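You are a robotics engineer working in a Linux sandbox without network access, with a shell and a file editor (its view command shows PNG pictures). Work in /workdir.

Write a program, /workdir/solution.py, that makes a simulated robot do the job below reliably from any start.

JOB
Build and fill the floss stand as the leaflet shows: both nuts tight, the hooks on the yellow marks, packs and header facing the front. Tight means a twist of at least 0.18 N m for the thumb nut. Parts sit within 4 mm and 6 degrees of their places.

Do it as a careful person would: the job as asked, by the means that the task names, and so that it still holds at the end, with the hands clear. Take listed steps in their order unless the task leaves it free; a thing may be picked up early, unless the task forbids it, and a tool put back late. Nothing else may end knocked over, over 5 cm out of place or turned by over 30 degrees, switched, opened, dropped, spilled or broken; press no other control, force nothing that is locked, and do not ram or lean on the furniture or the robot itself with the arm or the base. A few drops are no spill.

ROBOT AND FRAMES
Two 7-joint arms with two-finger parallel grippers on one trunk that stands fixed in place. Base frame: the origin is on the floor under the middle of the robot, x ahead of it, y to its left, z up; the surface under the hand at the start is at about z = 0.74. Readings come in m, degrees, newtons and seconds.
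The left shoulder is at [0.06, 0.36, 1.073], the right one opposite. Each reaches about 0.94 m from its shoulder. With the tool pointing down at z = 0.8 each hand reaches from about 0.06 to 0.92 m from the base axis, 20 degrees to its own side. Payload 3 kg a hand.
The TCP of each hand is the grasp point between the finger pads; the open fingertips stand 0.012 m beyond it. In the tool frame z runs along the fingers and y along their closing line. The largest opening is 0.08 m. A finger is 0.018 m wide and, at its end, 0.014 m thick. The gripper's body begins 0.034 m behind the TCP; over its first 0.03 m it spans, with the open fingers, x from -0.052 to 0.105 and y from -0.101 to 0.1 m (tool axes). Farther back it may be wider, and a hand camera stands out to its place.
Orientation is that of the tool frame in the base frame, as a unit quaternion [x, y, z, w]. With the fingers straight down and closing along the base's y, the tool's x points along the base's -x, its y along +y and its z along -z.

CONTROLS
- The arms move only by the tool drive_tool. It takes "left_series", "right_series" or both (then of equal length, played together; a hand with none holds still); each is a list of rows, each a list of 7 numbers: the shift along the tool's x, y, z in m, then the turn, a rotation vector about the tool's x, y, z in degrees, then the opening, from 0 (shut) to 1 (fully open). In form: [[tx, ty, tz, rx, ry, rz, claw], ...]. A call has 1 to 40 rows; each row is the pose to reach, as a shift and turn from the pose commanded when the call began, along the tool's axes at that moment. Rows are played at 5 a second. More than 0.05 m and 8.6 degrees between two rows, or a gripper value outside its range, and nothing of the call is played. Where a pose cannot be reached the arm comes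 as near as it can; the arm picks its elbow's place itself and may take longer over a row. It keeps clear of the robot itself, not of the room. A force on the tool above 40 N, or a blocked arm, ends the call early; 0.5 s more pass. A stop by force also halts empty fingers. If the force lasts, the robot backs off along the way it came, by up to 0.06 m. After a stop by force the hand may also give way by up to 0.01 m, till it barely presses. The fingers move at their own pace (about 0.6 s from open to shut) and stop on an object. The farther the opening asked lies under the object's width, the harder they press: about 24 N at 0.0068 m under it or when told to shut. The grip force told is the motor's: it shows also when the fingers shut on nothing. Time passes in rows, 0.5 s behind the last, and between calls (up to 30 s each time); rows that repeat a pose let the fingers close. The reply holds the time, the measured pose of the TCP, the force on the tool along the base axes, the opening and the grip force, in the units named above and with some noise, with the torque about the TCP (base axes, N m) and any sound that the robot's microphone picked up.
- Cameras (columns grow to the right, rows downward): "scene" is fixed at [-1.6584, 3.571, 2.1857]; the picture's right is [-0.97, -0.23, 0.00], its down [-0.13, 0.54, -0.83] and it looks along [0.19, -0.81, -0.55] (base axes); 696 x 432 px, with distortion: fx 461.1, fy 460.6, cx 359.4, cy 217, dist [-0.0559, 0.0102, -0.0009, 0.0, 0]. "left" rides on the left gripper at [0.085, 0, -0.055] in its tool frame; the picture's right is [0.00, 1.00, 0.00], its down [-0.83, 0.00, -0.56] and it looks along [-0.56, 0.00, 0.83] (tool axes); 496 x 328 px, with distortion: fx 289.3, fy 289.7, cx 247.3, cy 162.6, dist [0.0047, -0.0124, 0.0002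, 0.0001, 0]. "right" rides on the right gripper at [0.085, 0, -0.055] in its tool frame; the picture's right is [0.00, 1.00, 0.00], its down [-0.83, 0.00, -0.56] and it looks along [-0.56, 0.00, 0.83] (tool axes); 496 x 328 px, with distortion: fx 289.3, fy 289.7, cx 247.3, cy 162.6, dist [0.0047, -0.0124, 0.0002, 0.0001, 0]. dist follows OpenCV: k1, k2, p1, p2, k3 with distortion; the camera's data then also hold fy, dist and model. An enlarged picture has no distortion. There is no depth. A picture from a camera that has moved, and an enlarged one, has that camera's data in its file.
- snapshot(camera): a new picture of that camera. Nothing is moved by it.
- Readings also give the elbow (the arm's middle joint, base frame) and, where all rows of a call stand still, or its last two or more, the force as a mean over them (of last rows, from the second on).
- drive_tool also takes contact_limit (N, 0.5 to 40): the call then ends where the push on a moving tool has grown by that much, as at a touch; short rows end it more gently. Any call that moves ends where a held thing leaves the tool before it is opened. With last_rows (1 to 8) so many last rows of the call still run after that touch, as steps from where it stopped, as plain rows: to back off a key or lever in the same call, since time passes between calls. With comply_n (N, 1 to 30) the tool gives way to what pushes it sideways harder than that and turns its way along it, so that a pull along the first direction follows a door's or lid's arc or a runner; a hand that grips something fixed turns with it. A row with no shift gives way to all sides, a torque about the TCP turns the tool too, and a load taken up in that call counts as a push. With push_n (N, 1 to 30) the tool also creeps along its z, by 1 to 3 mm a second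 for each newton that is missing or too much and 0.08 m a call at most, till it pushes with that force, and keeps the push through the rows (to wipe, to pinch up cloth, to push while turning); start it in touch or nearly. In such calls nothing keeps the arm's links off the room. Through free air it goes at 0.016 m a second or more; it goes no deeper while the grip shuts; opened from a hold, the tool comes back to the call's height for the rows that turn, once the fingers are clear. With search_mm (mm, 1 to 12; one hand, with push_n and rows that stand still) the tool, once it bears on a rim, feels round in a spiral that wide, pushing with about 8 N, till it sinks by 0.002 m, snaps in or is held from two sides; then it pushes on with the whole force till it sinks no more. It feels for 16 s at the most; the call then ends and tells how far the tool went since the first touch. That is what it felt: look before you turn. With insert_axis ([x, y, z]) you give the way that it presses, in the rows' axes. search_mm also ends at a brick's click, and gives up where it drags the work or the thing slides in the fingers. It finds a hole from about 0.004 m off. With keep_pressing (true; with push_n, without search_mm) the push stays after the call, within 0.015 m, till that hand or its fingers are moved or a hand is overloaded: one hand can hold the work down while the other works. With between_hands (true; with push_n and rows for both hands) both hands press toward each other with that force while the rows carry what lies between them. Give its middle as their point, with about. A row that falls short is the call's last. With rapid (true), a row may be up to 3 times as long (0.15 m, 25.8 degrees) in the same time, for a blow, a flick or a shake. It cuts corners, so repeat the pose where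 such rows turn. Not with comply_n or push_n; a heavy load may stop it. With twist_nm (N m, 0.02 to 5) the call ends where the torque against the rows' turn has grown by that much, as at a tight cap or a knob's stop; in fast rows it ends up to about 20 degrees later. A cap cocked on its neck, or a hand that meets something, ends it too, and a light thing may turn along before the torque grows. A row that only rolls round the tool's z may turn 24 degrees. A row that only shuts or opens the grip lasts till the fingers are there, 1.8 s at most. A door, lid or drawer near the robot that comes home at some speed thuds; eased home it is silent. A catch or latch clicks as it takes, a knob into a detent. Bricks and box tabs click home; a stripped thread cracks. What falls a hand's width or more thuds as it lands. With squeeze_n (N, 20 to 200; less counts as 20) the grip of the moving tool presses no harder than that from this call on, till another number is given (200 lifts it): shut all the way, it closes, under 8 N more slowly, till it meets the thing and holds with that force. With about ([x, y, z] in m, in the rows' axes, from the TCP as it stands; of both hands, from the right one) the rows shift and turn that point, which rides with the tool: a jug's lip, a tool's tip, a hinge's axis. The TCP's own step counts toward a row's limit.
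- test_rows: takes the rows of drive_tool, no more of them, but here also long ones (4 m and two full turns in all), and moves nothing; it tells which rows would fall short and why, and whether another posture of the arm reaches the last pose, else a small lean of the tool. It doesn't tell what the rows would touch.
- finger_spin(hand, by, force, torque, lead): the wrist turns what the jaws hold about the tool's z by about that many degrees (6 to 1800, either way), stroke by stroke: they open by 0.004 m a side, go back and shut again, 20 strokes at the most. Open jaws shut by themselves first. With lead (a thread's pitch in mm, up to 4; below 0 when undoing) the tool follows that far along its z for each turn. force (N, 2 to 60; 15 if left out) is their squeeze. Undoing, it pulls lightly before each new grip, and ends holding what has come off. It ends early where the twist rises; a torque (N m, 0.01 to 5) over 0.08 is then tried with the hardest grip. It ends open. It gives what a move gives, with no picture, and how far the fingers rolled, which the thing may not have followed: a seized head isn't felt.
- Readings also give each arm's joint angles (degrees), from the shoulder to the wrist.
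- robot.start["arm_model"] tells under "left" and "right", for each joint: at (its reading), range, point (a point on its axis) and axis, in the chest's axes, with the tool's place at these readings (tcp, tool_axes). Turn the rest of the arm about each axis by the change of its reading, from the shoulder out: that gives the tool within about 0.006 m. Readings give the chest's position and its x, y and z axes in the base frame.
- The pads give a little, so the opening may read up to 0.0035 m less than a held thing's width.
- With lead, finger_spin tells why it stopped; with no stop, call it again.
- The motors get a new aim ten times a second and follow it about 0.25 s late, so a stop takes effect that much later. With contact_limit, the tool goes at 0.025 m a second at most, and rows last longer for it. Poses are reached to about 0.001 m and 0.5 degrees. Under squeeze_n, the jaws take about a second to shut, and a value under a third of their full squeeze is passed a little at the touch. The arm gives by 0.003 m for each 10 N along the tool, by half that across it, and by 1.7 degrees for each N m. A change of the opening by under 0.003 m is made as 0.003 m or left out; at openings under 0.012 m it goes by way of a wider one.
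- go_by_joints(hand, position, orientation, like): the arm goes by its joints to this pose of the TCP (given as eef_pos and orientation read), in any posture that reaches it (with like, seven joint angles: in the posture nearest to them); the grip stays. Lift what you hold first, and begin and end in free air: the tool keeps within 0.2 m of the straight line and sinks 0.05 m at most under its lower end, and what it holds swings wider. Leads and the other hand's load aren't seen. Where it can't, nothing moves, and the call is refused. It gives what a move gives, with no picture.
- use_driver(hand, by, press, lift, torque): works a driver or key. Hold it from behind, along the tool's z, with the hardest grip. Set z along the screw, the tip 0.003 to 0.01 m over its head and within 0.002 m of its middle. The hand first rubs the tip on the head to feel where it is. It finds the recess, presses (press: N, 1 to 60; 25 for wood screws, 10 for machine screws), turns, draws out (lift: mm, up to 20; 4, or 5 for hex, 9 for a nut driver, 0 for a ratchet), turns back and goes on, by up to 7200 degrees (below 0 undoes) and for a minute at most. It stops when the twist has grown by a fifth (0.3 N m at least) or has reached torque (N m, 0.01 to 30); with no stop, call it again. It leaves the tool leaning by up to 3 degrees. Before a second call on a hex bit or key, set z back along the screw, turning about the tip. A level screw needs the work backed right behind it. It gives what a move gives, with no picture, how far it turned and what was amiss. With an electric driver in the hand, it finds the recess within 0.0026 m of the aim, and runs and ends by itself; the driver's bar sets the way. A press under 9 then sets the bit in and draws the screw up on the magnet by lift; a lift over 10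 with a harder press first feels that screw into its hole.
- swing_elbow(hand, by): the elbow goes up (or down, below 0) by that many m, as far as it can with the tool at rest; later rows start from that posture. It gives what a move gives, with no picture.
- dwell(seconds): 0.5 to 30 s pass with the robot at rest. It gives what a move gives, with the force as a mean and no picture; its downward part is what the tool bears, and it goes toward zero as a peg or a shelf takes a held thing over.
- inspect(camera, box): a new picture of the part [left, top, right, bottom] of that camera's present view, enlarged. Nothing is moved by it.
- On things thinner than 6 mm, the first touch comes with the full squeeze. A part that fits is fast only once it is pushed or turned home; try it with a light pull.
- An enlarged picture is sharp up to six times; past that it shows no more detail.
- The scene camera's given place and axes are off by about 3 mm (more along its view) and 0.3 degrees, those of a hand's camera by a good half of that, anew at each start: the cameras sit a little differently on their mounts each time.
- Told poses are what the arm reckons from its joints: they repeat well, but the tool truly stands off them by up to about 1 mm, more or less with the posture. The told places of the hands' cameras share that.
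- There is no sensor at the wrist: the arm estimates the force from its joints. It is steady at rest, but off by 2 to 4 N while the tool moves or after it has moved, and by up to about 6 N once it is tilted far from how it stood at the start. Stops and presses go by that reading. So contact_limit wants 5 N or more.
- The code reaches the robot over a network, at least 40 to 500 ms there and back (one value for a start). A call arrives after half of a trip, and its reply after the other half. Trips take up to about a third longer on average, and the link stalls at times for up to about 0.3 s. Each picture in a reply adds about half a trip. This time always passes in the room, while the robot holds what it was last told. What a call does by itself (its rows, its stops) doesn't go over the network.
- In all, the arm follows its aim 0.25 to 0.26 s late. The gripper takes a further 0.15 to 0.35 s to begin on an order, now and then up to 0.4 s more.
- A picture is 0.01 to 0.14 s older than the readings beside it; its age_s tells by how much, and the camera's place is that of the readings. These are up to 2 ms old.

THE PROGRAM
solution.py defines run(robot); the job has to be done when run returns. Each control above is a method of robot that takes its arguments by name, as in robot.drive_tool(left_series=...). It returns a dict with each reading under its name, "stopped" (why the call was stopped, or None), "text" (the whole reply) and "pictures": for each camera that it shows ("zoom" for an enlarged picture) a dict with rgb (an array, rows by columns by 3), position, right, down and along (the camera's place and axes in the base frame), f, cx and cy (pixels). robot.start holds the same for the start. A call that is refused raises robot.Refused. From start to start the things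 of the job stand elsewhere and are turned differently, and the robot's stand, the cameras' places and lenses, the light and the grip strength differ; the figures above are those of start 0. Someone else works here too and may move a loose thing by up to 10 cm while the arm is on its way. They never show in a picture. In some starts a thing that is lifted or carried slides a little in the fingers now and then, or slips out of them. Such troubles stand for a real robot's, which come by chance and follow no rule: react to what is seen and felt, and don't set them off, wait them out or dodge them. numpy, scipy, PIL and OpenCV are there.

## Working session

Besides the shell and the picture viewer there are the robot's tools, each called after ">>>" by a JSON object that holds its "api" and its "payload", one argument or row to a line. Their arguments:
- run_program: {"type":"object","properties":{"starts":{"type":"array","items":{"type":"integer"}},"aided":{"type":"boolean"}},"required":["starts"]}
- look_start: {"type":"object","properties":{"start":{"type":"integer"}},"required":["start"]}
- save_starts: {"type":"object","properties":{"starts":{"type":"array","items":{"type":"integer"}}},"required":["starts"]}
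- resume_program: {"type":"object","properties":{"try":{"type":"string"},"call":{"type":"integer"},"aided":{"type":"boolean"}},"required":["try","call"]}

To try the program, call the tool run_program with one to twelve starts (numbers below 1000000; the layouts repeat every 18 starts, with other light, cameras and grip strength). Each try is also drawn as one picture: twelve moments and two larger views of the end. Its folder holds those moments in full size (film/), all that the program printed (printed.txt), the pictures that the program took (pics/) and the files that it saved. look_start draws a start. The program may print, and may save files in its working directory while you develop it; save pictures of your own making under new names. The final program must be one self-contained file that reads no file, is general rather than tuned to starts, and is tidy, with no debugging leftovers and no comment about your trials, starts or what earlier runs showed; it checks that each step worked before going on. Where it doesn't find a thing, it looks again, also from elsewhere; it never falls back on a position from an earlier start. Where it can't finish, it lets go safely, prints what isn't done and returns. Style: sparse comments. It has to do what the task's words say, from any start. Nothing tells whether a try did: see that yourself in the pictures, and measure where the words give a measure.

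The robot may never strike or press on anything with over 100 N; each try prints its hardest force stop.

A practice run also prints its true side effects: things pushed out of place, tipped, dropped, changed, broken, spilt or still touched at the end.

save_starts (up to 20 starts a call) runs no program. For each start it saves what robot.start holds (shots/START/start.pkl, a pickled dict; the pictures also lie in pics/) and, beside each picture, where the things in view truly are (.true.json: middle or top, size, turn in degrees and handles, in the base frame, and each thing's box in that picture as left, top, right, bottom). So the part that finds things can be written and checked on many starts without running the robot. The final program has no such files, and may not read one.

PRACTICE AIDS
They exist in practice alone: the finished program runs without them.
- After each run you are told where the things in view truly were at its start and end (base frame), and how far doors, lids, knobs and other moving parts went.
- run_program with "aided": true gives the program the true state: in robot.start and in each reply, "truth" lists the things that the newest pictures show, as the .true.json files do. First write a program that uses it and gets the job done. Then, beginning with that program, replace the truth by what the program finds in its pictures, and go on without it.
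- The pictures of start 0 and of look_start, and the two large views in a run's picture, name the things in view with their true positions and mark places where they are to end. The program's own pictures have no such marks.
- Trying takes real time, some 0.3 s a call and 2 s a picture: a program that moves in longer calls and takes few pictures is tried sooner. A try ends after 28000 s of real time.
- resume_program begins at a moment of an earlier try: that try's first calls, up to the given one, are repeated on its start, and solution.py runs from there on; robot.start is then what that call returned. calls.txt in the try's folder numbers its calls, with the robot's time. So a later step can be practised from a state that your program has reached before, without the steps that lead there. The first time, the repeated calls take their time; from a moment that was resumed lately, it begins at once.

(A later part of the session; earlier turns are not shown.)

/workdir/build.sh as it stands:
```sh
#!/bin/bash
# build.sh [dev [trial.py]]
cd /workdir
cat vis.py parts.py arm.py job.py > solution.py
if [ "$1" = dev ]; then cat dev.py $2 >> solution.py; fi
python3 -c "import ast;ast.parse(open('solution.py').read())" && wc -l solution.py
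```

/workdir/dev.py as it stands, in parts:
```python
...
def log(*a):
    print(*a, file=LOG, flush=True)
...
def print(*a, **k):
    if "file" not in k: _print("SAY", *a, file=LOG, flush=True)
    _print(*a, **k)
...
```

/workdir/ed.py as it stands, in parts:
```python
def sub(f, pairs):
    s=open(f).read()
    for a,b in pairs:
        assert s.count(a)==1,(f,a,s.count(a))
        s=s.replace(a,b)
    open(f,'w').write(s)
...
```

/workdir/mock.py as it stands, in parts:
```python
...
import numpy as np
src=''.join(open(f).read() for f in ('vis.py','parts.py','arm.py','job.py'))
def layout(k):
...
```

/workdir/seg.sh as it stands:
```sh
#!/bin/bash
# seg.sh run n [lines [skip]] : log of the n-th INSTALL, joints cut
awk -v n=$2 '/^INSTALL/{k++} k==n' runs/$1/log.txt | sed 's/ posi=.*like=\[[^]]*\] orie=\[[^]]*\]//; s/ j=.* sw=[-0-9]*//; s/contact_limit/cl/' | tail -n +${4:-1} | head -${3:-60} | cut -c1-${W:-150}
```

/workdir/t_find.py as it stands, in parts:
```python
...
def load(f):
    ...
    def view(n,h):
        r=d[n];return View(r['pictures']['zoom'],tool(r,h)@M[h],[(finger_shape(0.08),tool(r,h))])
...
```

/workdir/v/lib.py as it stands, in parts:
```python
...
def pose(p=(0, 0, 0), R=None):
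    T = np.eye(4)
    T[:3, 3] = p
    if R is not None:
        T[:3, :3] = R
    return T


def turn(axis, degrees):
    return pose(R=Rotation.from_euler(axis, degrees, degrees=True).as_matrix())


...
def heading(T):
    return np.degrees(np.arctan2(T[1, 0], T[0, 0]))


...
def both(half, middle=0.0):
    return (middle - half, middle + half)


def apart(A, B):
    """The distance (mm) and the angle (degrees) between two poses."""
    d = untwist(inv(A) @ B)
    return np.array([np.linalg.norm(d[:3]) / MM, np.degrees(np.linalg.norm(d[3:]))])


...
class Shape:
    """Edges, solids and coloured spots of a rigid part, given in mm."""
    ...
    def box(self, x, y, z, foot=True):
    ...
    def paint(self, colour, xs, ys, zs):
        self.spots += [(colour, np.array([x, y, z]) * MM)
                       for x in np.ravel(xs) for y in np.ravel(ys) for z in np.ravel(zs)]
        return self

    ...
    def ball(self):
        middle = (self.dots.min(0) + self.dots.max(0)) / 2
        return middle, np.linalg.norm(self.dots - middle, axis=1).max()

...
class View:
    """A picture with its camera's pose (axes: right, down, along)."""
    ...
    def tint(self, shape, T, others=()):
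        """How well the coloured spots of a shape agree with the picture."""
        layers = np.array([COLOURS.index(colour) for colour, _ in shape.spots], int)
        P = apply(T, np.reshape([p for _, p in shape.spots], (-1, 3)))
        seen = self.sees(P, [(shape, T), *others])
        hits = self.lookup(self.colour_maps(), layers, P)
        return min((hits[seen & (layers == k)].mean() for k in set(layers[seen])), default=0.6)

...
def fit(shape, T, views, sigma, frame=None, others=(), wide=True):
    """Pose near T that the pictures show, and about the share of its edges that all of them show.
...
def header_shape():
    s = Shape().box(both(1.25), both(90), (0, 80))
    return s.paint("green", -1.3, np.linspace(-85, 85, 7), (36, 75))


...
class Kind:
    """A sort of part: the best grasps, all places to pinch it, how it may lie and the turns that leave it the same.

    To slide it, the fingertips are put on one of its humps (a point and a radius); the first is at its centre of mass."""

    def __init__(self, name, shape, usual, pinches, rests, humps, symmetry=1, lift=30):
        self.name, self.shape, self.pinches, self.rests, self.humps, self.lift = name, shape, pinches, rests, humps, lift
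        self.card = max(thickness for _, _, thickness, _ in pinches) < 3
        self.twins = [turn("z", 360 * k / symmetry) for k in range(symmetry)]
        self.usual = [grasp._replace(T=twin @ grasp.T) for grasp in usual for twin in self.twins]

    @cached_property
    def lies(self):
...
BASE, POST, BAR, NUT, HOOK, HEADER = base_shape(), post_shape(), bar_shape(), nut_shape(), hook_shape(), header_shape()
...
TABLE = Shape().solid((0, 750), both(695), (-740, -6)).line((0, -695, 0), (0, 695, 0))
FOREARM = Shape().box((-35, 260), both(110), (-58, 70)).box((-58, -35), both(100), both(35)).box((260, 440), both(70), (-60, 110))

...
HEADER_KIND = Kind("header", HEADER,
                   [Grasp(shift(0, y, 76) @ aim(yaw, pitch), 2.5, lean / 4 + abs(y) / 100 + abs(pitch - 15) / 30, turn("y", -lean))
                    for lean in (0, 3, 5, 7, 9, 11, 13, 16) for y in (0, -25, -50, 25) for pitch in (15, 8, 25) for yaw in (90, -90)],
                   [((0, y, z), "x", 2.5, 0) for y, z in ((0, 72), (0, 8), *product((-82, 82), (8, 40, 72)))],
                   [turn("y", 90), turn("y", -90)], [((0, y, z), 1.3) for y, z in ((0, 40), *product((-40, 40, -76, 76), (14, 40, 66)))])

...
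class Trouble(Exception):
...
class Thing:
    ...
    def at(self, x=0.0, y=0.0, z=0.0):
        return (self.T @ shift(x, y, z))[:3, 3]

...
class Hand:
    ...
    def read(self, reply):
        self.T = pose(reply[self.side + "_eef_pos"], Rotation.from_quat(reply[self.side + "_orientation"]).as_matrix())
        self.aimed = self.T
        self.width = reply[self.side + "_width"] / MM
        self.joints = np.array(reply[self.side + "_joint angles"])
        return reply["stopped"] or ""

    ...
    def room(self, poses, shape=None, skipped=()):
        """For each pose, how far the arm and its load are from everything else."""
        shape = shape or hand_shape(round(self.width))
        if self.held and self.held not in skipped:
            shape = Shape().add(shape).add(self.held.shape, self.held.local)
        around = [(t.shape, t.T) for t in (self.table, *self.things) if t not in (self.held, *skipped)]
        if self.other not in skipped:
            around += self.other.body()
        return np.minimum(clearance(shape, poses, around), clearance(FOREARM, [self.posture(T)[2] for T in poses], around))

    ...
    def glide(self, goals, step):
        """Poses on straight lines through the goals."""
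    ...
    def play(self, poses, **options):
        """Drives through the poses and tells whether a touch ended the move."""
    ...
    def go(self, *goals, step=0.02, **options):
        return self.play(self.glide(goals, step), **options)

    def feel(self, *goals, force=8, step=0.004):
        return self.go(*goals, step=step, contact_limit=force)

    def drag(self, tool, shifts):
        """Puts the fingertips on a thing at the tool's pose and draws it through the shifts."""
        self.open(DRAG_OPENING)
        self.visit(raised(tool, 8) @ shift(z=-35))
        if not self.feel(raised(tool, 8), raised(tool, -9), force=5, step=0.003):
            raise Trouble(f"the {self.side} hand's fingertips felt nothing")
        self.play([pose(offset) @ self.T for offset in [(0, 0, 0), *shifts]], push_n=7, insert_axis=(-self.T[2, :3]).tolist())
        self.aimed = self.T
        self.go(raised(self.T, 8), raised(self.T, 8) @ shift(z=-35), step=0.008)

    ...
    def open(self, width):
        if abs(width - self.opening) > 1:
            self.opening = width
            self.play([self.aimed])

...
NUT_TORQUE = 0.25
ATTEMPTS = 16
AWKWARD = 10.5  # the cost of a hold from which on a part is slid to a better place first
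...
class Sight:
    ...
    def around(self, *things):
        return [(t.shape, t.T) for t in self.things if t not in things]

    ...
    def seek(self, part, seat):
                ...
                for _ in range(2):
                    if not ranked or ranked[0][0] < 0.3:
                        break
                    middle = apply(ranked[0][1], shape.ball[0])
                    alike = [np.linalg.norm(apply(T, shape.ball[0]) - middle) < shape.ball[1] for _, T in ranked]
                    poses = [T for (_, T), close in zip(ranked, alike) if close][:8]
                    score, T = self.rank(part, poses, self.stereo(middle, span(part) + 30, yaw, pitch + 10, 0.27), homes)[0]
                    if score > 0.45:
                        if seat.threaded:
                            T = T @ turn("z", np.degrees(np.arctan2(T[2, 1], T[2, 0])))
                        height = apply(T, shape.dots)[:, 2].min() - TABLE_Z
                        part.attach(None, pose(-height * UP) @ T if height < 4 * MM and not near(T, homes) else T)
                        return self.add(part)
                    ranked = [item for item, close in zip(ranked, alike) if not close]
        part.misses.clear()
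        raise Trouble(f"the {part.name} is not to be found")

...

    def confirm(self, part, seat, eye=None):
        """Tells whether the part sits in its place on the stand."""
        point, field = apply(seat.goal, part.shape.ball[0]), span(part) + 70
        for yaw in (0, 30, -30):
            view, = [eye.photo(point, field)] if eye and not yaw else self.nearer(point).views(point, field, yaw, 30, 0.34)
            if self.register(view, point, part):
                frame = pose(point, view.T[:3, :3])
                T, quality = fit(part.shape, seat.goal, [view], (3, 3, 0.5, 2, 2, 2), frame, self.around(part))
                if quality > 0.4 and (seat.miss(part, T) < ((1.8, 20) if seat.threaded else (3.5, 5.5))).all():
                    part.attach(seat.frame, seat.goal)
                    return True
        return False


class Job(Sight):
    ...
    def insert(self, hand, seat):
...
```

View /workdir/v/a.png

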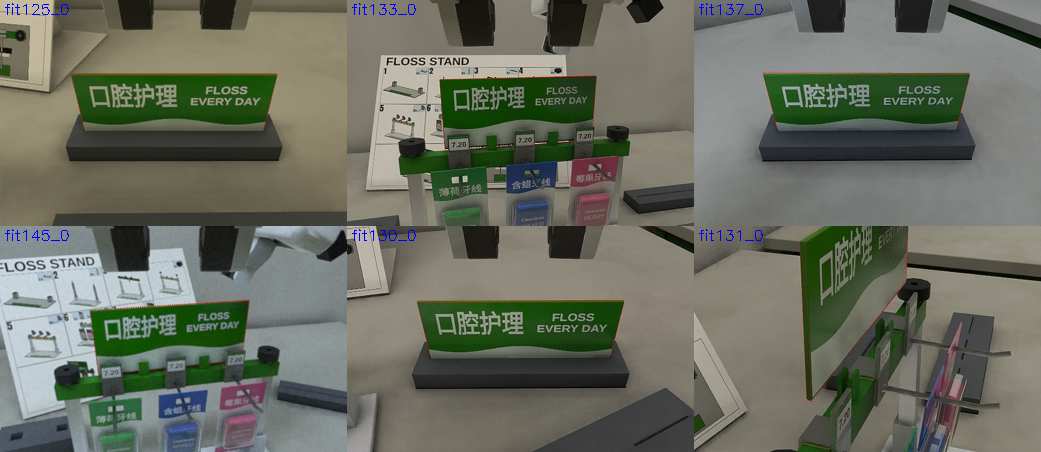

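```bash
cd /workdir && ./seg.sh 028_start72 10 400 | grep "SEEK\|PLAN\|DRAG\|SAY\|CONF\|push=\|cont=5" | sed 's/inse=\[[^]]*\]//' | cut -c1-200;  ./seg.sh 028_start74 10 400 | grep "SEEK\|DRAG\|SAY\|CONF\|push=" | sed 's/inse=\[[^]]*\]//' | cut -c1-200
```

```text
PLAN header right cost 2.0 at [  0. -50.  76.] z [ 0.    0.26 -0.97] t=2.5 relay None 1s
SAY Trying again: the header slipped out of the fingers
SEEK header from 826 -129 891 ranks 11-12 at 806 -81 770 up -0.9 0.1 0.4 err -1 -1 1 tilt 64
PLAN header none
DRAG right tilt 50 by 90 -156
#455 dr r18 cont=5 815.0 -158.7 784.9 F=0 0 -1 w=8.0 
SAY Trying again: the right hand's fingertips felt nothing
SEEK header from 806 -81 770 ranks 13-14 at 813 -78 756 up -1.0 -0.1 -0.0 err -2 0 -0 tilt 90
PLAN header none
DRAG right tilt 50 by 104 -60
#470 dr r18 cont=5 793.8 -159.8 776.1 F=-1 1 2 w=8.0 STOP row 17 (right hand): touch
#471 dr r9 push=7  897.7 -220.2 773.0 F=-1 1 0 w=8.0 
SEEK header from 917 -138 756 ranks 15-16 at 888 -122 753 up -1.0 -0.0 -0.3 err -3 1 -0 tilt 72
PLAN header none
DRAG right tilt 35 by 43 -159
#485 dr r18 cont=5 897.4 -196.9 770.1 F=2 1 1 w=8.0 STOP row 16 (right hand): touch
#486 dr r12 push=7  928.5 -313.7 755.1 F=1 1 -0 w=8.0 STOP row 11 (right hand): 
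SAY Trying again: the right hand was held up (stopped in row 11 (right hand): the force on the tool passed its limit at 40 N (the readings are from af
SEEK header from 888 -122 753 ranks 17-18 at 914 -158 742 up -1.0 0.0 -0.0 err -1 0 1 tilt 90
PLAN header none
DRAG right tilt 20 by 0 -300
#501 dr r18 cont=5 891.7 -234.5 757.5 F=3 1 0 w=8.0 STOP row 18 (right hand): touch
#502 dr r21 push=7  893.0 -534.6 757.1 F=0 3 7 w=8.0 
SEEK header from 914 -458 742 ranks 19-20 at 914 -458 742 up -1.0 0.0 -0.0 err -1 1 1 tilt 90
PLAN header none
DRAG right tilt 20 by -273 -142
#513 dr r18 cont=5 889.8 -418.4 757.5 F=1 1 2 w=8.0 STOP row 16 (right hand): touch
#514 dr r22 push=7  618.3 -561.9 757.4 F=4 1 6 w=8.0 
SEEK header from 641 -600 742 ranks 21-22 at 643 -601 742 up -1.0 0.0 -0.0 err 0 1 1 tilt 90
PLAN header none
DRAG right tilt 0 by -101 27
#527 dr r18 cont=5 643.1 -600.7 755.3 F=2 1 2 w=8.4 STOP row 16 (right hand): touch
#528 dr r8 push=7  543.7 -575.1 755.1 F=3 -0 7 w=8.4 
SAY GIVEN UP
SAY Trying again: the header slipped out of the fingers
SEEK header from 818 -88 929 ranks 26-27 at 817 -95 747 up -1.0 0.0 -0.1 err -1 -1 -0 tilt 86
DRAG right tilt 35 by 65 -38
#528 dr r6 push=7  889.8 -213.4 758.0 F=-3 2 5 w=8.0 
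SEEK header from 882 -133 747 ranks 28-29 at 884 -132 742 up -1.0 0.0 0.0 err -0 -1 1 tilt 90
DRAG right tilt 35 by 45 -78
#543 dr r7 push=7  935.8 -290.1 757.6 F=-3 0 9 w=8.0 
SEEK header from 929 -210 742 ranks 30-31 at 928 -210 742 up -1.0 0.0 0.0 err -0 -1 1 tilt 90
DRAG right tilt 35 by 16 -58
#558 dr r5 push=7  935.9 -314.5 757.9 F=-2 1 6 w=8.0 
SEEK header from 943 -268 742 ranks 32-33 at 943 -268 742 up -1.0 -0.0 -0.0 err -0 -1 1 tilt 90
DRAG right tilt 35 by 0 -195
#574 dr r14 push=7  889.5 -401.6 758.0 F=0 1 8 w=8.0 
SEEK header from 943 -463 742 ranks 34-35 at 944 -462 742 up -1.0 -0.0 -0.0 err -1 -1 1 tilt 90
DRAG right tilt 20 by -158 -138
#587 dr r22 push=7  749.7 -573.8 757.5 F=2 -0 7 w=8.0 
SEEK header from 787 -600 742 ranks 36-37 at 786 -599 742 up -1.0 -0.0 0.0 err -1 -1 1 tilt 90
DRAG right tilt 0 by -214 58
#600 dr r16 push=7  574.1 -541.5 755.1 F=1 -0 7 w=8.0 
SAY GIVEN UP
```

```bash
cd /workdir && cat ed.py && cat > v/e1.py <<'EOF'
import sys; sys.path.insert(0,'/workdir')
from ed import *
sub('arm.py', '''    def feel(self, *goals, force=8, step=0.004):
        return self.go(*goals, step=step, contact_limit=force)
''', '''    def feel(self, *goals, force=8, step=0.004):
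        """Moves till a touch and tells whether there was one. The force reading drifts, so a light touch has to recur."""
        poses, last = self.glide(goals, step), None
        while self.play(poses, contact_limit=force):
            if force > 6 or last is not None and apart(self.T, last)[0] < 2:
                return True
            last = self.T
            poses = poses[np.argmin([apart(last, T).sum() for T in poses]) + 1:] or poses[-1:]
        return False
''')
sub('arm.py', '''        around = [(t.shape, t.T) for t in (self.table, *self.things) if t not in (self.held, *skipped)]
''', '''        around = [(TRUNK, np.eye(4)), *((t.shape, t.T) for t in (self.table, *self.things) if t not in (self.held, *skipped))]
''')
sub('arm.py', '''push_n=7, insert_axis=(-self.T[2, :3]).tolist())''', '''
                  push_n=7, insert_axis=(-self.T[2, :3]).tolist(), contact_limit=18)''')
sub('parts.py', '''FOREARM = Shape()''', '''TRUNK = Shape().box((-200, 180), both(520), (600, 735)).box((-60, 150), (270, 450), (735, 920)).box((-60, 150), (-450, -270), (735, 920))
FOREARM = Shape()''')
sub('parts.py', '''    return s.paint("green", -1.3, np.linspace(-85, 85, 7), (36, 75))
''', '''    s.paint("green", -1.3, np.linspace(-85, 85, 7), (36, 75)).paint("pale", -1.3, np.linspace(-85, 85, 7), 8)
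    return s.paint("green", 1.3, np.linspace(-80, 80, 9), (8, 24, 56, 72))
''')
sub('parts.py', '''rests, humps, symmetry=1, lift=30):''', '''rests, humps, symmetry=1, lift=30, flips=""):''')
sub('parts.py', '''        self.usual = [grasp''', '''        self.flips = [pose(shape.ball[0]) @ turn(axis, 180) @ pose(-shape.ball[0]) for axis in flips]
        self.usual = [grasp''')
sub('parts.py', '''(14, 40, 66)))])''', '''(14, 40, 66)))],
                   flips="xyz")''')
sub('parts.py', '''how it may lie and the turns that leave it the same.

''', '''how it may lie and the turns that leave it the same.

    Its flips leave its outline the same but not its print.
''')
sub('job.py', '''                if seat.threaded:
                    part.T = pose(part.at()) @ turn("z", heading(part.T))
''', '''                self.check_print(part, views)
                if seat.threaded:
                    part.T = pose(part.at()) @ turn("z", heading(part.T))
''')
sub('job.py', '''    def confirm(self''', '''    def check_print(self, part, views):
        poses = [part.T, *(part.T @ flip for flip in part.kind.flips)]
        tints = [np.mean([view.tint(part.shape, T, self.around(part)) for view in views]) for T in poses]
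        if max(tints) > tints[0] + 0.3:
            part.T = poses[np.argmax(tints)]
            raise Trouble(f"the {part.name} is the wrong way round")

    def confirm(self''')
sub('job.py', 'ATTEMPTS = 16', 'ATTEMPTS = 24')
EOF
python3 v/e1.py; sed -i 's/\*shifts\]\], $/*shifts]],/' arm.py; grep -n -A1 "shifts\]\]" arm.py
cat vis.py parts.py arm.py job.py > v/lib.py; cat > v/t1.py <<'EOF'
import pickle, glob, sys, re
sys.path.insert(0,'/workdir/v')
from lib import *
def S(d):
    s=Shape(); s.__dict__.update(d); return s
def V(vs): return [View(p,T,[(S(d),B) for d,B in bl]) for p,T,bl in vs]
for run in sorted(glob.glob('/workdir/runs/026_*')+glob.glob('/workdir/runs/028_*77')+glob.glob('/workdir/runs/022_*')):
    for m in re.finditer(r'fit(\d+) HEADER q', open(run+'/log.txt').read()):
        name,_,T,vs,sig,fr,oth,R=pickle.load(open(f'{run}/fit{int(m[1]):03d}.pkl','rb'))
        vs=V(vs); oth=[(S(d),B) for d,B in oth]
        if len(vs)==2: print(run[-11:],m[1],[np.round([v.tint(HEADER,R@f,oth) for v in vs],2).tolist() for f in [np.eye(4),*HEADER_KIND.flips]])
for run,k in (('028_start77',16),('028_start77',18),('028_start72',12),('028_start74',29),('028_start74',31)):
    name,poses,vs,oth,r=pickle.load(open(f'/workdir/runs/{run}/rank{k}.pkl','rb')); vs=V(vs); oth=[(S(d),B) for d,B in oth]
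    print(run,k,[np.round([v.tint(HEADER,r[0][1]@f,oth) for v in vs],2).tolist() for f in [np.eye(4),*HEADER_KIND.flips]])
EOF
python3 v/t1.py
```

```text
def sub(f, pairs):
    s=open(f).read()
    for a,b in pairs:
        assert s.count(a)==1,(f,a,s.count(a))
        s=s.replace(a,b)
    open(f,'w').write(s)
def between(f,a,b,new):
    s=open(f).read();i=s.index(a);j=s.index(b,i) if b else len(s)
    open(f,'w').write(s[:i]+new+s[j:])
216:        self.play([pose(offset) @ self.T for offset in [(0, 0, 0), *shifts]], push_n=7, insert_axis=(-self.T[2, :3]).tolist())
217-        self.aimed = self.TTraceback (most recent call last):
  File "/workdir/v/e1.py", line 3, in <module>
    sub('arm.py', '''    def feel(self, *goals, force=8, step=0.004):
    ~~~^^^^^^^^^^^^^^^^^^^^^^^^^^^^^^^^^^^^^^^^^^^^^^^^^^^^^^^^^^^^^^
            return self.go(*goals, step=step, contact_limit=force)
            ^^^^^^^^^^^^^^^^^^^^^^^^^^^^^^^^^^^^^^^^^^^^^^^^^^^^^^
    ...<8 lines>...
            return False
            ^^^^^^^^^^^^
    ''')
    ^^^^
TypeError: sub() takes 2 positional arguments but 3 were given
Traceback (most recent call last):
  File "/workdir/v/t1.py", line 11, in <module>
    if len(vs)==2: print(run[-11:],m[1],[np.round([v.tint(HEADER,R@f,oth) for v in vs],2).tolist() for f in [np.eye(4),*HEADER_KIND.flips]])
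                                                                                                                        ^^^^^^^^^^^^^^^^^
AttributeError: 'Kind' object has no attribute 'flips'. Did you mean: 'lies'?
```

```bash
cd /workdir && python3 - <<'EOF'
s=open('ed.py').read()
s=s.replace("def sub(f, pairs):\n","def sub(f, pairs, new=None):\n    if new is not None: pairs=[(pairs,new)]\n")
open('ed.py','w').write(s)
EOF
python3 v/e1.py; sed -i 's/\*shifts\]\], $/*shifts]],/' arm.py; grep -n -A1 "shifts\]\]" arm.py; cat vis.py parts.py arm.py job.py > v/lib.py; python3 v/t1.py
```

```text
223:        self.play([pose(offset) @ self.T for offset in [(0, 0, 0), *shifts]],
224-                  push_n=7, insert_axis=(-self.T[2, :3]).tolist(), contact_limit=18)
/022_start2 144 [[0.8899999856948853, 1.0], [0.0, 0.5], [0.3100000023841858, 0.33000001311302185], [0.3100000023841858, 0.33000001311302185]]
/022_start8 142 [[1.0, 1.0], [0.5, 0.5], [0.28999999165534973, 0.3100000023841858], [0.28999999165534973, 0.3100000023841858]]
026_start45 131 [[0.8500000238418579, 1.0], [0.0, 0.5], [0.28999999165534973, 0.3700000047683716], [0.28999999165534973, 0.3700000047683716]]
026_start47 143 [[0.8700000047683716, 1.0], [0.0, 0.36000001430511475], [0.38999998569488525, 0.4099999964237213], [0.38999998569488525, 0.4099999964237213]]
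026_start49 136 [[0.8100000023841858, 1.0], [0.0, 0.5], [0.25999999046325684, 0.3199999928474426], [0.25999999046325684, 0.3199999928474426]]
028_start77 131 [[0.0, 0.0], [0.0, 0.0], [1.0, 0.9700000286102295], [1.0, 0.9700000286102295]]
028_start77 16 [[0.10000000149011612, 0.0], [0.0, 0.0], [1.0, 1.0], [1.0, 1.0]]
028_start77 18 [[0.0, 0.0], [0.0, 0.0], [1.0, 1.0], [1.0, 1.0]]
028_start72 12 [[0.8100000023841858, 0.8799999952316284], [0.6600000262260437, 0.5600000023841858], [0.7200000286102295, 0.7300000190734863], [0.7200000286102295, 0.7300000190734863]]
028_start74 29 [[0.0, 0.0], [0.0, 0.0], [1.0, 1.0], [1.0, 1.0]]
028_start74 31 [[0.0, 0.0], [0.0, 0.0], [1.0, 1.0], [1.0, 1.0]]
```

```bash
cd /workdir
./build.sh dev && cat mockall.sh && timeout 500 python3 mock.py 0 7 2>&1 | tail -8 | cut -c1-220
```

```text
1725 solution.py
#!/bin/bash
cd /workdir; export OMP_NUM_THREADS=1 OPENBLAS_NUM_THREADS=1
python3 mock.py $@ 0 2 4 6 8 10 12 14 16 > v/m1.txt 2>&1 &
python3 mock.py $@ 1 3 5 7 9 11 13 15 17 > v/m2.txt 2>&1; wait
cat v/m1.txt v/m2.txt | cut -c1-${W:-600} | head -60
0 224 76 36s | po:l3 | po:l1 | ba:l2 | nu:l1 | nu:l1 lay nu:r1 | ho:r3 | ho:l3 | ho:l3 | pa:r1 | pa:r1 | pa:r1 | he:r2 OK
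7 224 76 35s | po:l4 | po:l0 | ba:l1 | nu:l1 | nu:l2 lay nu:r1 | ho:r3 | ho:l3 | ho:l3 | pa:r1 | pa:r1 | pa:r1 | he:r1 OK
```

>>> {"api": "run_program", "payload": {
  "starts": [100,101,102,103,104,105]
}}

```text
start 100: the program ran to its end; ended at 987 s after 403 calls; force stops 0; side effects: none; picture: runs/031_start100/film.png
truly, at the start (base frame, m): stand post middle [0.843, 0.209, 0.831], turned -91.0 degrees; stand post middle [0.842, 0.143, 0.831], turned -91.0 degrees; cross bar middle [0.592, -0.016, 0.759], turned -98.0 degrees; display hook middle [0.644, 0.326, 0.78], turned -79.0 degrees; display hook middle [0.656, 0.265, 0.78], turned -79.0 degrees; display hook middle [0.667, 0.204, 0.78], turned -79.0 degrees; mint floss pack middle [0.716, -0.293, 0.8], turned -67.0 degrees; waxed floss pack middle [0.747, -0.367, 0.8], turned -67.0 degrees; berry floss pack middle [0.685, -0.22, 0.8], turned -67.0 degrees; header card middle [0.889, -0.241, 0.784], turned -64.0 degrees; thumb nut middle [0.78, 0.286, 0.748], turned -111.0 degrees; thumb nut middle [0.859, 0.304, 0.748], turned -73.0 degrees; hook holder middle [0.682, 0.27, 0.76], turned -79.0 degrees; pack holder middle [0.724, -0.29, 0.75], turned -67.0 degrees; post block middle [0.843, 0.176, 0.758], turned -91.0 degrees; stand base middle [0.725, 0.0, 0.764], turned -90.0 degrees
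truly, at the end (base frame, m): stand post middle [0.765, 0.125, 0.833], turned 179.0 degrees; stand post middle [0.765, -0.125, 0.833], turned -92.0 degrees; cross bar middle [0.765, 0.0, 0.907], turned -90.0 degrees; display hook middle [0.727, 0.074, 0.909], turned -90.0 degrees; display hook middle [0.727, 0.0, 0.909], turned -90.0 degrees; display hook middle [0.727, -0.076, 0.909], turned -90.0 degrees; mint floss pack middle [0.72, 0.074, 0.848], turned -90.0 degrees; waxed floss pack middle [0.72, 0.0, 0.848], turned -90.0 degrees; berry floss pack middle [0.72, -0.076, 0.848], turned -90.0 degrees; header card middle [0.764, 0.0, 0.952], turned -90.0 degrees; thumb nut middle [0.765, 0.125, 0.916], turned -173.0 degrees; thumb nut middle [0.765, -0.125, 0.916], turned 173.0 degrees; pack holder middle [0.723, -0.291, 0.75], turned -67.0 degrees; hook holder middle [0.683, 0.271, 0.76], turned -79.0 degrees
Trying again: the nut is not where it was
The stand is built and filled.

start 101: the program ran to its end; ended at 1022 s after 423 calls; force stops 0; side effects: none; picture: runs/031_start101/film.png
truly, at the start (base frame, m): stand post middle [0.846, 0.23, 0.831], turned -84.0 degrees; stand post middle [0.852, 0.164, 0.831], turned -84.0 degrees; cross bar middle [0.618, 0.044, 0.759], turned -85.0 degrees; display hook middle [0.626, 0.359, 0.78], turned -59.0 degrees; display hook middle [0.658, 0.306, 0.78], turned -59.0 degrees; display hook middle [0.69, 0.252, 0.78], turned -59.0 degrees; mint floss pack middle [0.606, -0.305, 0.8], turned -82.0 degrees; waxed floss pack middle [0.616, -0.384, 0.8], turned -82.0 degrees; berry floss pack middle [0.595, -0.225, 0.8], turned -82.0 degrees; header card middle [0.857, -0.34,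 0.784], turned -123.0 degrees; thumb nut middle [0.872, 0.407, 0.748], turned -114.0 degrees; thumb nut middle [0.915, 0.358, 0.748], turned -86.0 degrees; pack holder middle [0.613, -0.304, 0.75], turned -82.0 degrees; hook holder middle [0.681, 0.319, 0.76], turned -59.0 degrees; post block middle [0.849, 0.197, 0.758], turned -84.0 degrees; stand base middle [0.725, 0.0, 0.764], turned -90.0 degrees
truly, at the end (base frame, m): stand post middle [0.765, 0.125, 0.833], turned 179.0 degrees; stand post middle [0.765, -0.125, 0.833], turned -91.0 degrees; cross bar middle [0.766, 0.0, 0.907], turned -90.0 degrees; display hook middle [0.727, 0.075, 0.909], turned -90.0 degrees; display hook middle [0.727, 0.0, 0.909], turned -90.0 degrees; display hook middle [0.727, -0.076, 0.909], turned -90.0 degrees; mint floss pack middle [0.721, 0.075, 0.848], turned -91.0 degrees; waxed floss pack middle [0.72, 0.0, 0.848], turned -90.0 degrees; berry floss pack middle [0.72, -0.076, 0.848], turned -90.0 degrees; header card middle [0.766, 0.001, 0.952], turned -90.0 degrees; thumb nut middle [0.765, 0.125, 0.916], turned 161.0 degrees; thumb nut middle [0.765, -0.126, 0.916], turned 163.0 degrees; hook holder middle [0.681, 0.319, 0.76], turned -59.0 degrees; pack holder middle [0.612, -0.304, 0.75], turned -81.0 degrees; header holder middle [0.857, -0.341, 0.75], turned -123.0 degrees
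Trying again: the post did not go in
The stand is built and filled.

start 102: the program ran to its end; ended at 1090 s after 405 calls; force stops 0; side effects: none; picture: runs/031_start102/film.png
truly, at the start (base frame, m): stand post middle [0.859, 0.258, 0.831], turned -84.0 degrees; stand post middle [0.866, 0.193, 0.831], turned -84.0 degrees; cross bar middle [0.573, -0.025, 0.759], turned -90.0 degrees; display hook middle [0.608, 0.312, 0.78], turned -60.0 degrees; display hook middle [0.639, 0.258, 0.78], turned -60.0 degrees; display hook middle [0.67, 0.205, 0.78], turned -60.0 degrees; mint floss pack middle [0.656, -0.331, 0.8], turned -110.0 degrees; waxed floss pack middle [0.629, -0.406, 0.8], turned -110.0 degrees; berry floss pack middle [0.683, -0.255, 0.8], turned -110.0 degrees; header card middle [0.785, -0.287, 0.784], turned -87.0 degrees; thumb nut middle [0.857, 0.422, 0.748], turned -108.0 degrees; thumb nut middle [0.775, 0.281, 0.748], turned -56.0 degrees; pack holder middle [0.664, -0.333, 0.75], turned -110.0 degrees; header holder middle [0.785, -0.287, 0.75], turned -87.0 degrees; hook holder middle [0.662, 0.272, 0.76], turned -60.0 degrees; stand base middle [0.725, 0.0, 0.764], turned -90.0 degrees
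truly, at the end (base frame, m): stand post middle [0.765, 0.125, 0.833], turned 179.0 degrees; stand post middle [0.765, -0.125, 0.833], turned -91.0 degrees; cross bar middle [0.765, 0.0, 0.907], turned -90.0 degrees; display hook middle [0.726, 0.074, 0.909], turned -90.0 degrees; display hook middle [0.726, 0.0, 0.909], turned -90.0 degrees; display hook middle [0.727, -0.075, 0.909], turned -90.0 degrees; mint floss pack middle [0.72, 0.074, 0.848], turned -89.0 degrees; waxed floss pack middle [0.72, 0.0, 0.848], turned -90.0 degrees; berry floss pack middle [0.72, -0.075, 0.848], turned -90.0 degrees; header card middle [0.765, 0.001, 0.952], turned -90.0 degrees; thumb nut middle [0.765, -0.126, 0.916], turned 115.0 degrees; thumb nut middle [0.765, 0.125, 0.916], turned -45.0 degrees; pack holder middle [0.662, -0.333, 0.75], turned -109.0 degrees; hook holder middle [0.662, 0.272, 0.76], turned -60.0 degrees; header holder middle [0.786, -0.287, 0.75], turned -87.0 degrees
Trying again: the nut did not go in
The stand is built and filled.

start 103: the program ran to its end; ended at 995 s after 431 calls; force stops 0; side effects: none; picture: runs/031_start103/film.png
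truly, at the start (base frame, m): stand post middle [0.91, 0.219, 0.831], turned -113.0 degrees; stand post middle [0.884, 0.159, 0.831], turned -113.0 degrees; cross bar middle [0.571, -0.03, 0.759], turned -93.0 degrees; display hook middle [0.627, 0.37, 0.78], turned -80.0 degrees; display hook middle [0.637, 0.308, 0.78], turned -80.0 degrees; display hook middle [0.648, 0.247, 0.78], turned -80.0 degrees; mint floss pack middle [0.65, -0.291, 0.8], turned -80.0 degrees; waxed floss pack middle [0.665, -0.37, 0.8], turned -80.0 degrees; berry floss pack middle [0.636, -0.212, 0.8], turned -80.0 degrees; header card middle [0.786, -0.289, 0.784], turned -107.0 degrees; thumb nut middle [0.856, 0.305, 0.748], turned -81.0 degrees; thumb nut middle [0.748, 0.275, 0.748], turned -110.0 degrees; pack holder middle [0.658, -0.29, 0.75], turned -80.0 degrees; header holder middle [0.786, -0.289, 0.75], turned -107.0 degrees; hook holder middle [0.663, 0.313, 0.76], turned -80.0 degrees; stand base middle [0.725, 0.0, 0.764], turned -90.0 degrees
truly, at the end (base frame, m): stand post middle [0.765, 0.125, 0.833], turned 179.0 degrees; stand post middle [0.765, -0.125, 0.833], turned -91.0 degrees; cross bar middle [0.765, 0.0, 0.907], turned -90.0 degrees; display hook middle [0.726, 0.074, 0.909], turned -90.0 degrees; display hook middle [0.726, 0.0, 0.909], turned -90.0 degrees; display hook middle [0.727, -0.075, 0.909], turned -90.0 degrees; mint floss pack middle [0.72, 0.074, 0.848], turned -90.0 degrees; waxed floss pack middle [0.719, 0.0, 0.848], turned -90.0 degrees; berry floss pack middle [0.719, -0.075, 0.848], turned -90.0 degrees; header card middle [0.766, 0.001, 0.952], turned -90.0 degrees; thumb nut middle [0.765, -0.125, 0.916], turned 140.0 degrees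; thumb nut middle [0.765, 0.125, 0.916], turned 21.0 degrees; hook holder middle [0.664, 0.313, 0.76], turned -80.0 degrees; pack holder middle [0.656, -0.289, 0.75], turned -81.0 degrees; header holder middle [0.786, -0.289, 0.75], turned -107.0 degrees
Trying again: the nut did not go in
Trying again: the nut did not go in
The stand is built and filled.

start 104: the program ran to its end; ended at 1181 s after 437 calls; force stops 0; side effects: none; picture: runs/031_start104/film.png
truly, at the start (base frame, m): stand post middle [0.865, 0.169, 0.831], turned -87.0 degrees; stand post middle [0.869, 0.103, 0.831], turned -87.0 degrees; cross bar middle [0.575, 0.028, 0.759], turned -85.0 degrees; display hook middle [0.58, 0.348, 0.78], turned -75.0 degrees; display hook middle [0.596, 0.288, 0.78], turned -75.0 degrees; display hook middle [0.612, 0.228, 0.78], turned -75.0 degrees; mint floss pack middle [0.649, -0.35, 0.8], turned -115.0 degrees; waxed floss pack middle [0.615, -0.422, 0.8], turned -115.0 degrees; berry floss pack middle [0.684, -0.277, 0.8], turned -115.0 degrees; header card middle [0.848, -0.273, 0.784], turned -81.0 degrees; thumb nut middle [0.755, 0.359, 0.748], turned -118.0 degrees; thumb nut middle [0.838, 0.357, 0.748], turned -120.0 degrees; hook holder middle [0.622, 0.295, 0.76], turned -75.0 degrees; post block middle [0.867, 0.136, 0.758], turned -87.0 degrees; stand base middle [0.725, 0.0, 0.764], turned -90.0 degrees; pack holder middle [0.657, -0.353, 0.75], turned -115.0 degrees
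truly, at the end (base frame, m): stand post middle [0.765, 0.125, 0.834], turned 179.0 degrees; stand post middle [0.765, -0.125, 0.834], turned -90.0 degrees; cross bar middle [0.765, 0.0, 0.907], turned -90.0 degrees; display hook middle [0.726, 0.075, 0.909], turned -90.0 degrees; display hook middle [0.726, -0.001, 0.909], turned -90.0 degrees; display hook middle [0.726, -0.075, 0.909], turned -90.0 degrees; mint floss pack middle [0.719, 0.075, 0.848], turned -90.0 degrees; waxed floss pack middle [0.72, -0.001, 0.848], turned -90.0 degrees; header card middle [0.764, 0.0, 0.952], turned -90.0 degrees; thumb nut middle [0.764, 0.125, 0.916], turned -137.0 degrees; thumb nut middle [0.764, -0.125, 0.916], turned 130.0 degrees; pack holder middle [0.655, -0.353, 0.75], turned -115.0 degrees; hook holder middle [0.623, 0.295, 0.76], turned -75.0 degrees; header holder middle [0.839, -0.273, 0.75], turned -79.0 degrees
Trying again: the nut did not go in
The stand is built and filled.

start 105: the program ran to its end; ended at 994 s after 393 calls; force stops 0; side effects: none; picture: runs/031_start105/film.png
truly, at the start (base frame, m): stand post middle [0.901, 0.199, 0.831], turned -103.0 degrees; stand post middle [0.886, 0.135, 0.831], turned -103.0 degrees; cross bar middle [0.604, -0.104, 0.759], turned -85.0 degrees; display hook middle [0.632, 0.381, 0.78], turned -64.0 degrees; display hook middle [0.659, 0.325, 0.78], turned -64.0 degrees; display hook middle [0.686, 0.269, 0.78], turned -64.0 degrees; mint floss pack middle [0.674, -0.304, 0.8], turned -85.0 degrees; waxed floss pack middle [0.682, -0.383, 0.8], turned -85.0 degrees; berry floss pack middle [0.667, -0.224, 0.8], turned -85.0 degrees; header card middle [0.861, -0.297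, 0.784], turned -111.0 degrees; thumb nut middle [0.819, 0.287, 0.748], turned -109.0 degrees; thumb nut middle [0.818, 0.381, 0.748], turned -119.0 degrees; hook holder middle [0.683, 0.336, 0.76], turned -64.0 degrees; pack holder middle [0.682, -0.303, 0.75], turned -85.0 degrees; post block middle [0.894, 0.167, 0.758], turned -103.0 degrees; stand base middle [0.725, 0.0, 0.764], turned -90.0 degrees
truly, at the end (base frame, m): stand post middle [0.765, 0.125, 0.833], turned 179.0 degrees; stand post middle [0.765, -0.125, 0.833], turned -91.0 degrees; cross bar middle [0.765, 0.0, 0.907], turned -90.0 degrees; display hook middle [0.727, 0.074, 0.909], turned -90.0 degrees; display hook middle [0.727, -0.001, 0.909], turned -90.0 degrees; display hook middle [0.727, -0.075, 0.909], turned -90.0 degrees; mint floss pack middle [0.718, 0.074, 0.848], turned -89.0 degrees; waxed floss pack middle [0.72, -0.001, 0.848], turned -90.0 degrees; berry floss pack middle [0.72, -0.075, 0.848], turned -90.0 degrees; header card middle [0.765, -0.001, 0.952], turned -90.0 degrees; thumb nut middle [0.765, -0.125, 0.916], turned -148.0 degrees; thumb nut middle [0.765, 0.125, 0.916], turned -170.0 degrees; hook holder middle [0.682, 0.336, 0.76], turned -64.0 degrees; pack holder middle [0.68, -0.303, 0.75], turned -84.0 degrees; header holder middle [0.861, -0.297, 0.75], turned -111.0 degrees
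Trying again: the nut is not where it was
The stand is built and filled.
```

View /workdir/runs/031_start104/film.png

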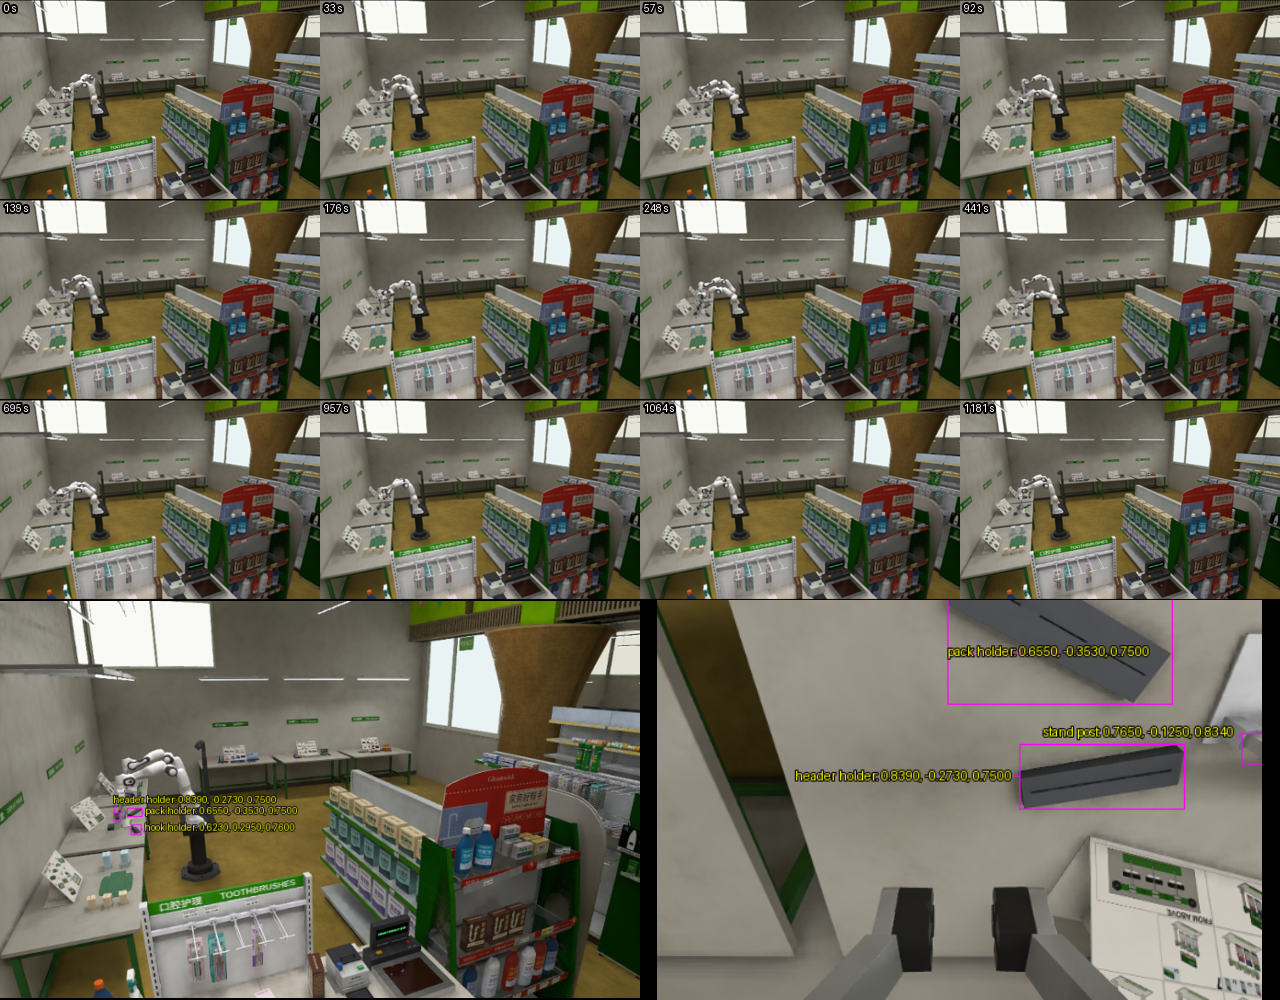

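```bash
cd /workdir; grep -B13 "did not go in" runs/031_start10[23]/log.txt -h | grep -v "fit.* ? " | sed 's/ j=.* sw=[-0-9]*//' | cut -c1-130 | head -48
```

```text
#121 dr r4  729.9 -59.8 1101.9 F=-1 1 1 w=80.2 
   fit51 POST q=0.98 d=-0.5 0.1 0.0 r=0.0 0.0 -0.0 at=763.7 122.9 748.0
   fit52 NUT q=0.88 d=-1.0 0.9 -0.6 r=0.2 -0.1 0.0 at=763.4 123.7 929.3
#123 dr l1  765.2 122.9 946.3 F=1 0 -0 w=27.4 
#124 dr l1  765.2 122.8 946.6 F=1 0 -0 w=27.4 
#125 dr l1  765.6 121.8 947.3 F=2 0 -1 w=27.4 
#126 dr l1  764.7 121.4 944.1 F=0 -1 1 w=27.4 
#127 dr l1  765.7 122.2 941.4 F=1 0 1 w=27.4 
#128 dr l1  764.4 121.4 939.4 F=1 2 -0 w=27.4 
#129 dr l6 cont=5 765.7 121.9 936.0 F=-1 0 -0 w=27.4 STOP row 5 (left hand): touch
#130 dr l4 cont=5 764.6 122.0 935.8 F=1 1 1 w=27.4 STOP row 3 (left hand): touch
#131 dr l3  764.4 121.7 946.6 F=1 2 -1 w=27.4 
SAY Trying again: the nut did not go in
--
   fit49 POST q=0.91 d=-0.5 -0.0 0.0 r=-0.0 -0.0 -0.0 at=765.1 123.6 748.0
#123 dr r4  731.3 -58.0 1101.9 F=-1 1 -2 w=80.2 
   fit51 POST q=0.97 d=-0.8 0.0 -0.1 r=-0.0 -0.0 -0.0 at=764.8 123.7 747.9
   fit52 NUT q=0.57 d=0.0 1.6 -0.6 r=-0.4 -0.3 0.0 at=765.7 125.0 928.0
#125 dr l1  765.6 122.3 947.3 F=-0 1 2 w=26.6 
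#126 dr l1  765.5 122.7 944.1 F=-2 1 1 w=26.6 
#127 dr l1  765.1 121.8 941.5 F=-2 0 0 w=26.6 
#128 dr l1  765.4 121.8 939.0 F=-2 1 0 w=26.6 
#129 dr l6 cont=5 766.0 122.4 936.6 F=-1 -0 1 w=26.6 STOP row 5 (left hand): touch
#130 dr l5 cont=5 765.4 121.6 936.5 F=0 0 1 w=26.6 STOP row 4 (left hand): touch
#131 dr l3  764.7 121.5 947.6 F=-2 1 0 w=26.6 
SAY Trying again: the nut did not go in
--
#138 dr r10  571.1 -10.7 1027.3 F=-0 0 -1 w=80.2 
   fit56 POST q=0.62 d=0.1 -0.1 0.0 r=-0.0 -0.0 0.0 at=765.7 123.5 748.0
   fit57 NUT q=0.91 d=-1.1 0.3 0.8 r=0.1 0.1 0.0 at=764.1 123.3 929.7
#140 dr l1  765.1 123.4 945.8 F=-1 -1 1 w=26.6 
#141 dr l1  765.7 122.3 947.2 F=-1 -0 1 w=26.6 
#142 dr l1  765.4 122.6 945.8 F=-2 0 0 w=26.6 
#143 dr l1  765.4 122.9 943.0 F=-1 0 2 w=26.6 
#144 dr l1  765.3 122.7 940.9 F=-1 0 3 w=26.6 
#145 dr l1  766.2 122.9 938.3 F=-1 0 1 w=26.6 
#146 dr l6 cont=5 766.4 122.6 936.8 F=-1 0 3 w=26.6 STOP row 5 (left hand): touch
#147 dr l5 cont=5 766.1 122.9 936.8 F=-1 -1 3 w=26.6 STOP row 4 (left hand): touch
#148 dr l2  765.1 123.1 945.9 F=0 -1 -1 w=26.6 
SAY Trying again: the nut did not go in
```

```bash
cd /workdir && grep -B9 "did not go in" runs/031_start101/log.txt -h | grep -v "fit.* ? " | sed 's/ j=.* sw=[-0-9]*//' | cut -c1-130; grep -B4 -A12 "not where" runs/031_start10[05]/log.txt -h | grep -v "^#" | cut -c1-170; grep "HEADER" runs/031_start104/log.txt; ./seg.sh 031_start104 12 14
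```

```text
   fit19 BASE q=0.77 d=0.0 -0.1 0.0 r=-0.0 0.0 0.0 at=764.7 -1.6 740.0
   fit20 POST q=0.85 d=-0.1 -0.1 1.1 r=-0.1 0.0 0.2 at=764.4 -126.8 801.5
#36 dr l1  764.3 -126.5 925.9 F=2 -4 -0 w=14.9 
#37 dr l1  764.2 -126.5 922.0 F=2 -4 -0 w=14.9 
#38 dr l1  764.4 -126.4 921.0 F=2 -3 -0 w=14.9 
#39 dr l1  765.0 -126.0 917.9 F=2 -4 -1 w=14.9 
#40 dr l13 cont=10 764.5 -126.2 910.4 F=2 -3 -1 w=14.9 STOP row 5 (left hand): touch
#41 dr l4  764.8 -125.8 927.7 F=2 -4 -0 w=14.9 
SAY Trying again: the post did not go in
   fit47 NUT q=0.12 d=1.5 -0.1 -0.1 r=0.1 -0.0 -0.1 at=781.1 286.9 739.9
SAY Trying again: the nut is not where it was
   rank1 nut 1s [0.73 at 786 350 747 up -0.0 -0.0 1.0] [0.73 at 786 350 747 up 0.0 0.0 1.0] [0.73 at 786 350 747 up -0.0 0.0 1.0]
   rank2 nut 3s [0.69 at 786 351 748 up 0.0 0.0 1.0] [0.69 at 786 351 748 up -0.0 0.0 1.0] [0.68 at 786 351 748 up 0.0 -0.0 1.0]
SEEK nut from 780 287 748 ranks 1-2 at 786 351 748 up 0.0 0.0 1.0 None
PLAN nut left cost 0.5 at [ 0.   0.  17.5] z [-0.  0. -1.] t=27 relay None 2s
   fit48 NUT q=0.80 d=0.3 -0.5 -0.5 r=-0.0 0.0 -0.1 at=786.5 350.5 739.6
--
PLAN nut right cost 0.9 at [ 0.   0.  17.5] z [-0.  0. -1.] t=27 relay None 3s
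   fit58 NUT q=0.05 d=-0.1 -0.7 -0.1 r=-0.0 -0.0 -0.0 at=600.1 -59.2 739.9
SAY Trying again: the nut is not where it was
   rank1 nut 1s [0.73 at 603 13 747 up 0.0 -0.0 1.0] [0.73 at 603 13 747 up 0.0 0.0 1.0] [0.73 at 603 13 747 up -0.0 0.0 1.0]
   rank2 nut 2s [0.77 at 602 12 748 up -0.0 0.0 1.0] [0.77 at 602 12 748 up 0.0 -0.0 1.0] [0.77 at 602 12 748 up 0.0 0.0 1.0]
SEEK nut from 600 -59 748 ranks 1-2 at 602 12 748 up 0.0 0.0 1.0 None
PLAN nut right cost 0.8 at [ 0.   0.  17.5] z [-0.  0. -1.] t=27 relay None 3s
   fit151 HEADER_HOLDER q=0.91 d=3.2 -0.9 -0.0 r=0.0 -0.0 0.1 at=846.0 -274.7 740.0
   fit152 HEADER q=0.52 d=-0.2 -0.1 -0.2 r=0.1 -0.2 0.1 at=845.7 -274.9 743.8
   fit153 HEADER q=0.79 d=2.6 0.3 0.1 r=0.0 -0.1 -0.2 at=848.4 -274.6 743.9
   fit158 HEADER q=0.91 d=-5.0 -0.7 2.9 r=-0.9 -0.1 0.0 at=755.4 -4.0 940.1
   fit163 HEADER q=0.73 d=0.5 -1.0 0.9 r=0.2 0.4 0.4 at=761.1 -2.8 938.7
   fit165 HEADER q=0.90 d=-0.8 -0.2 0.8 r=0.1 -1.4 -0.2 at=760.9 -1.9 912.3
INSTALL header from call 400
#401 dr l10  679.9 460.4 1100.7 F=-1 0 1 w=19.4 
#402 dr r15  719.8 -294.1 928.3 F=1 1 -0 w=17.5 
   fit151 HEADER_HOLDER q=0.91 d=3.2 -0.9 -0.0 r=0.0 -0.0 0.1 at=846.0 -274.7 740.0
   fit152 HEADER q=0.52 d=-0.2 -0.1 -0.2 r=0.1 -0.2 0.1 at=845.7 -274.9 743.8
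PLAN header right cost 2.2 at [ 0.  0. 76.] z [ 0.    0.26 -0.97] t=2.5 relay None 1s
#404 dr r1  719.6 -294.1 928.5 F=0 1 -0 w=26.2 
#405 dr r16  840.5 -289.6 868.7 F=-0 1 1 w=26.2 
   fit153 HEADER q=0.79 d=2.6 0.3 0.1 r=0.0 -0.1 -0.2 at=848.4 -274.6 743.9
#407 dr r1  843.9 -283.5 850.7 F=0 1 -0 w=26.2 
#408 dr r7 cont=10 844.2 -275.6 819.5 F=-0 1 0 w=26.2 
#409 dr r1  844.0 -275.6 819.6 F=0 1 1 w=2.7 
#410 dr r6 cont=30 842.4 -276.3 849.7 F=0 -0 -2 w=3.0 
#411 dr r17  760.2 -2.2 1013.2 F=1 0 -1 w=3.0 
```

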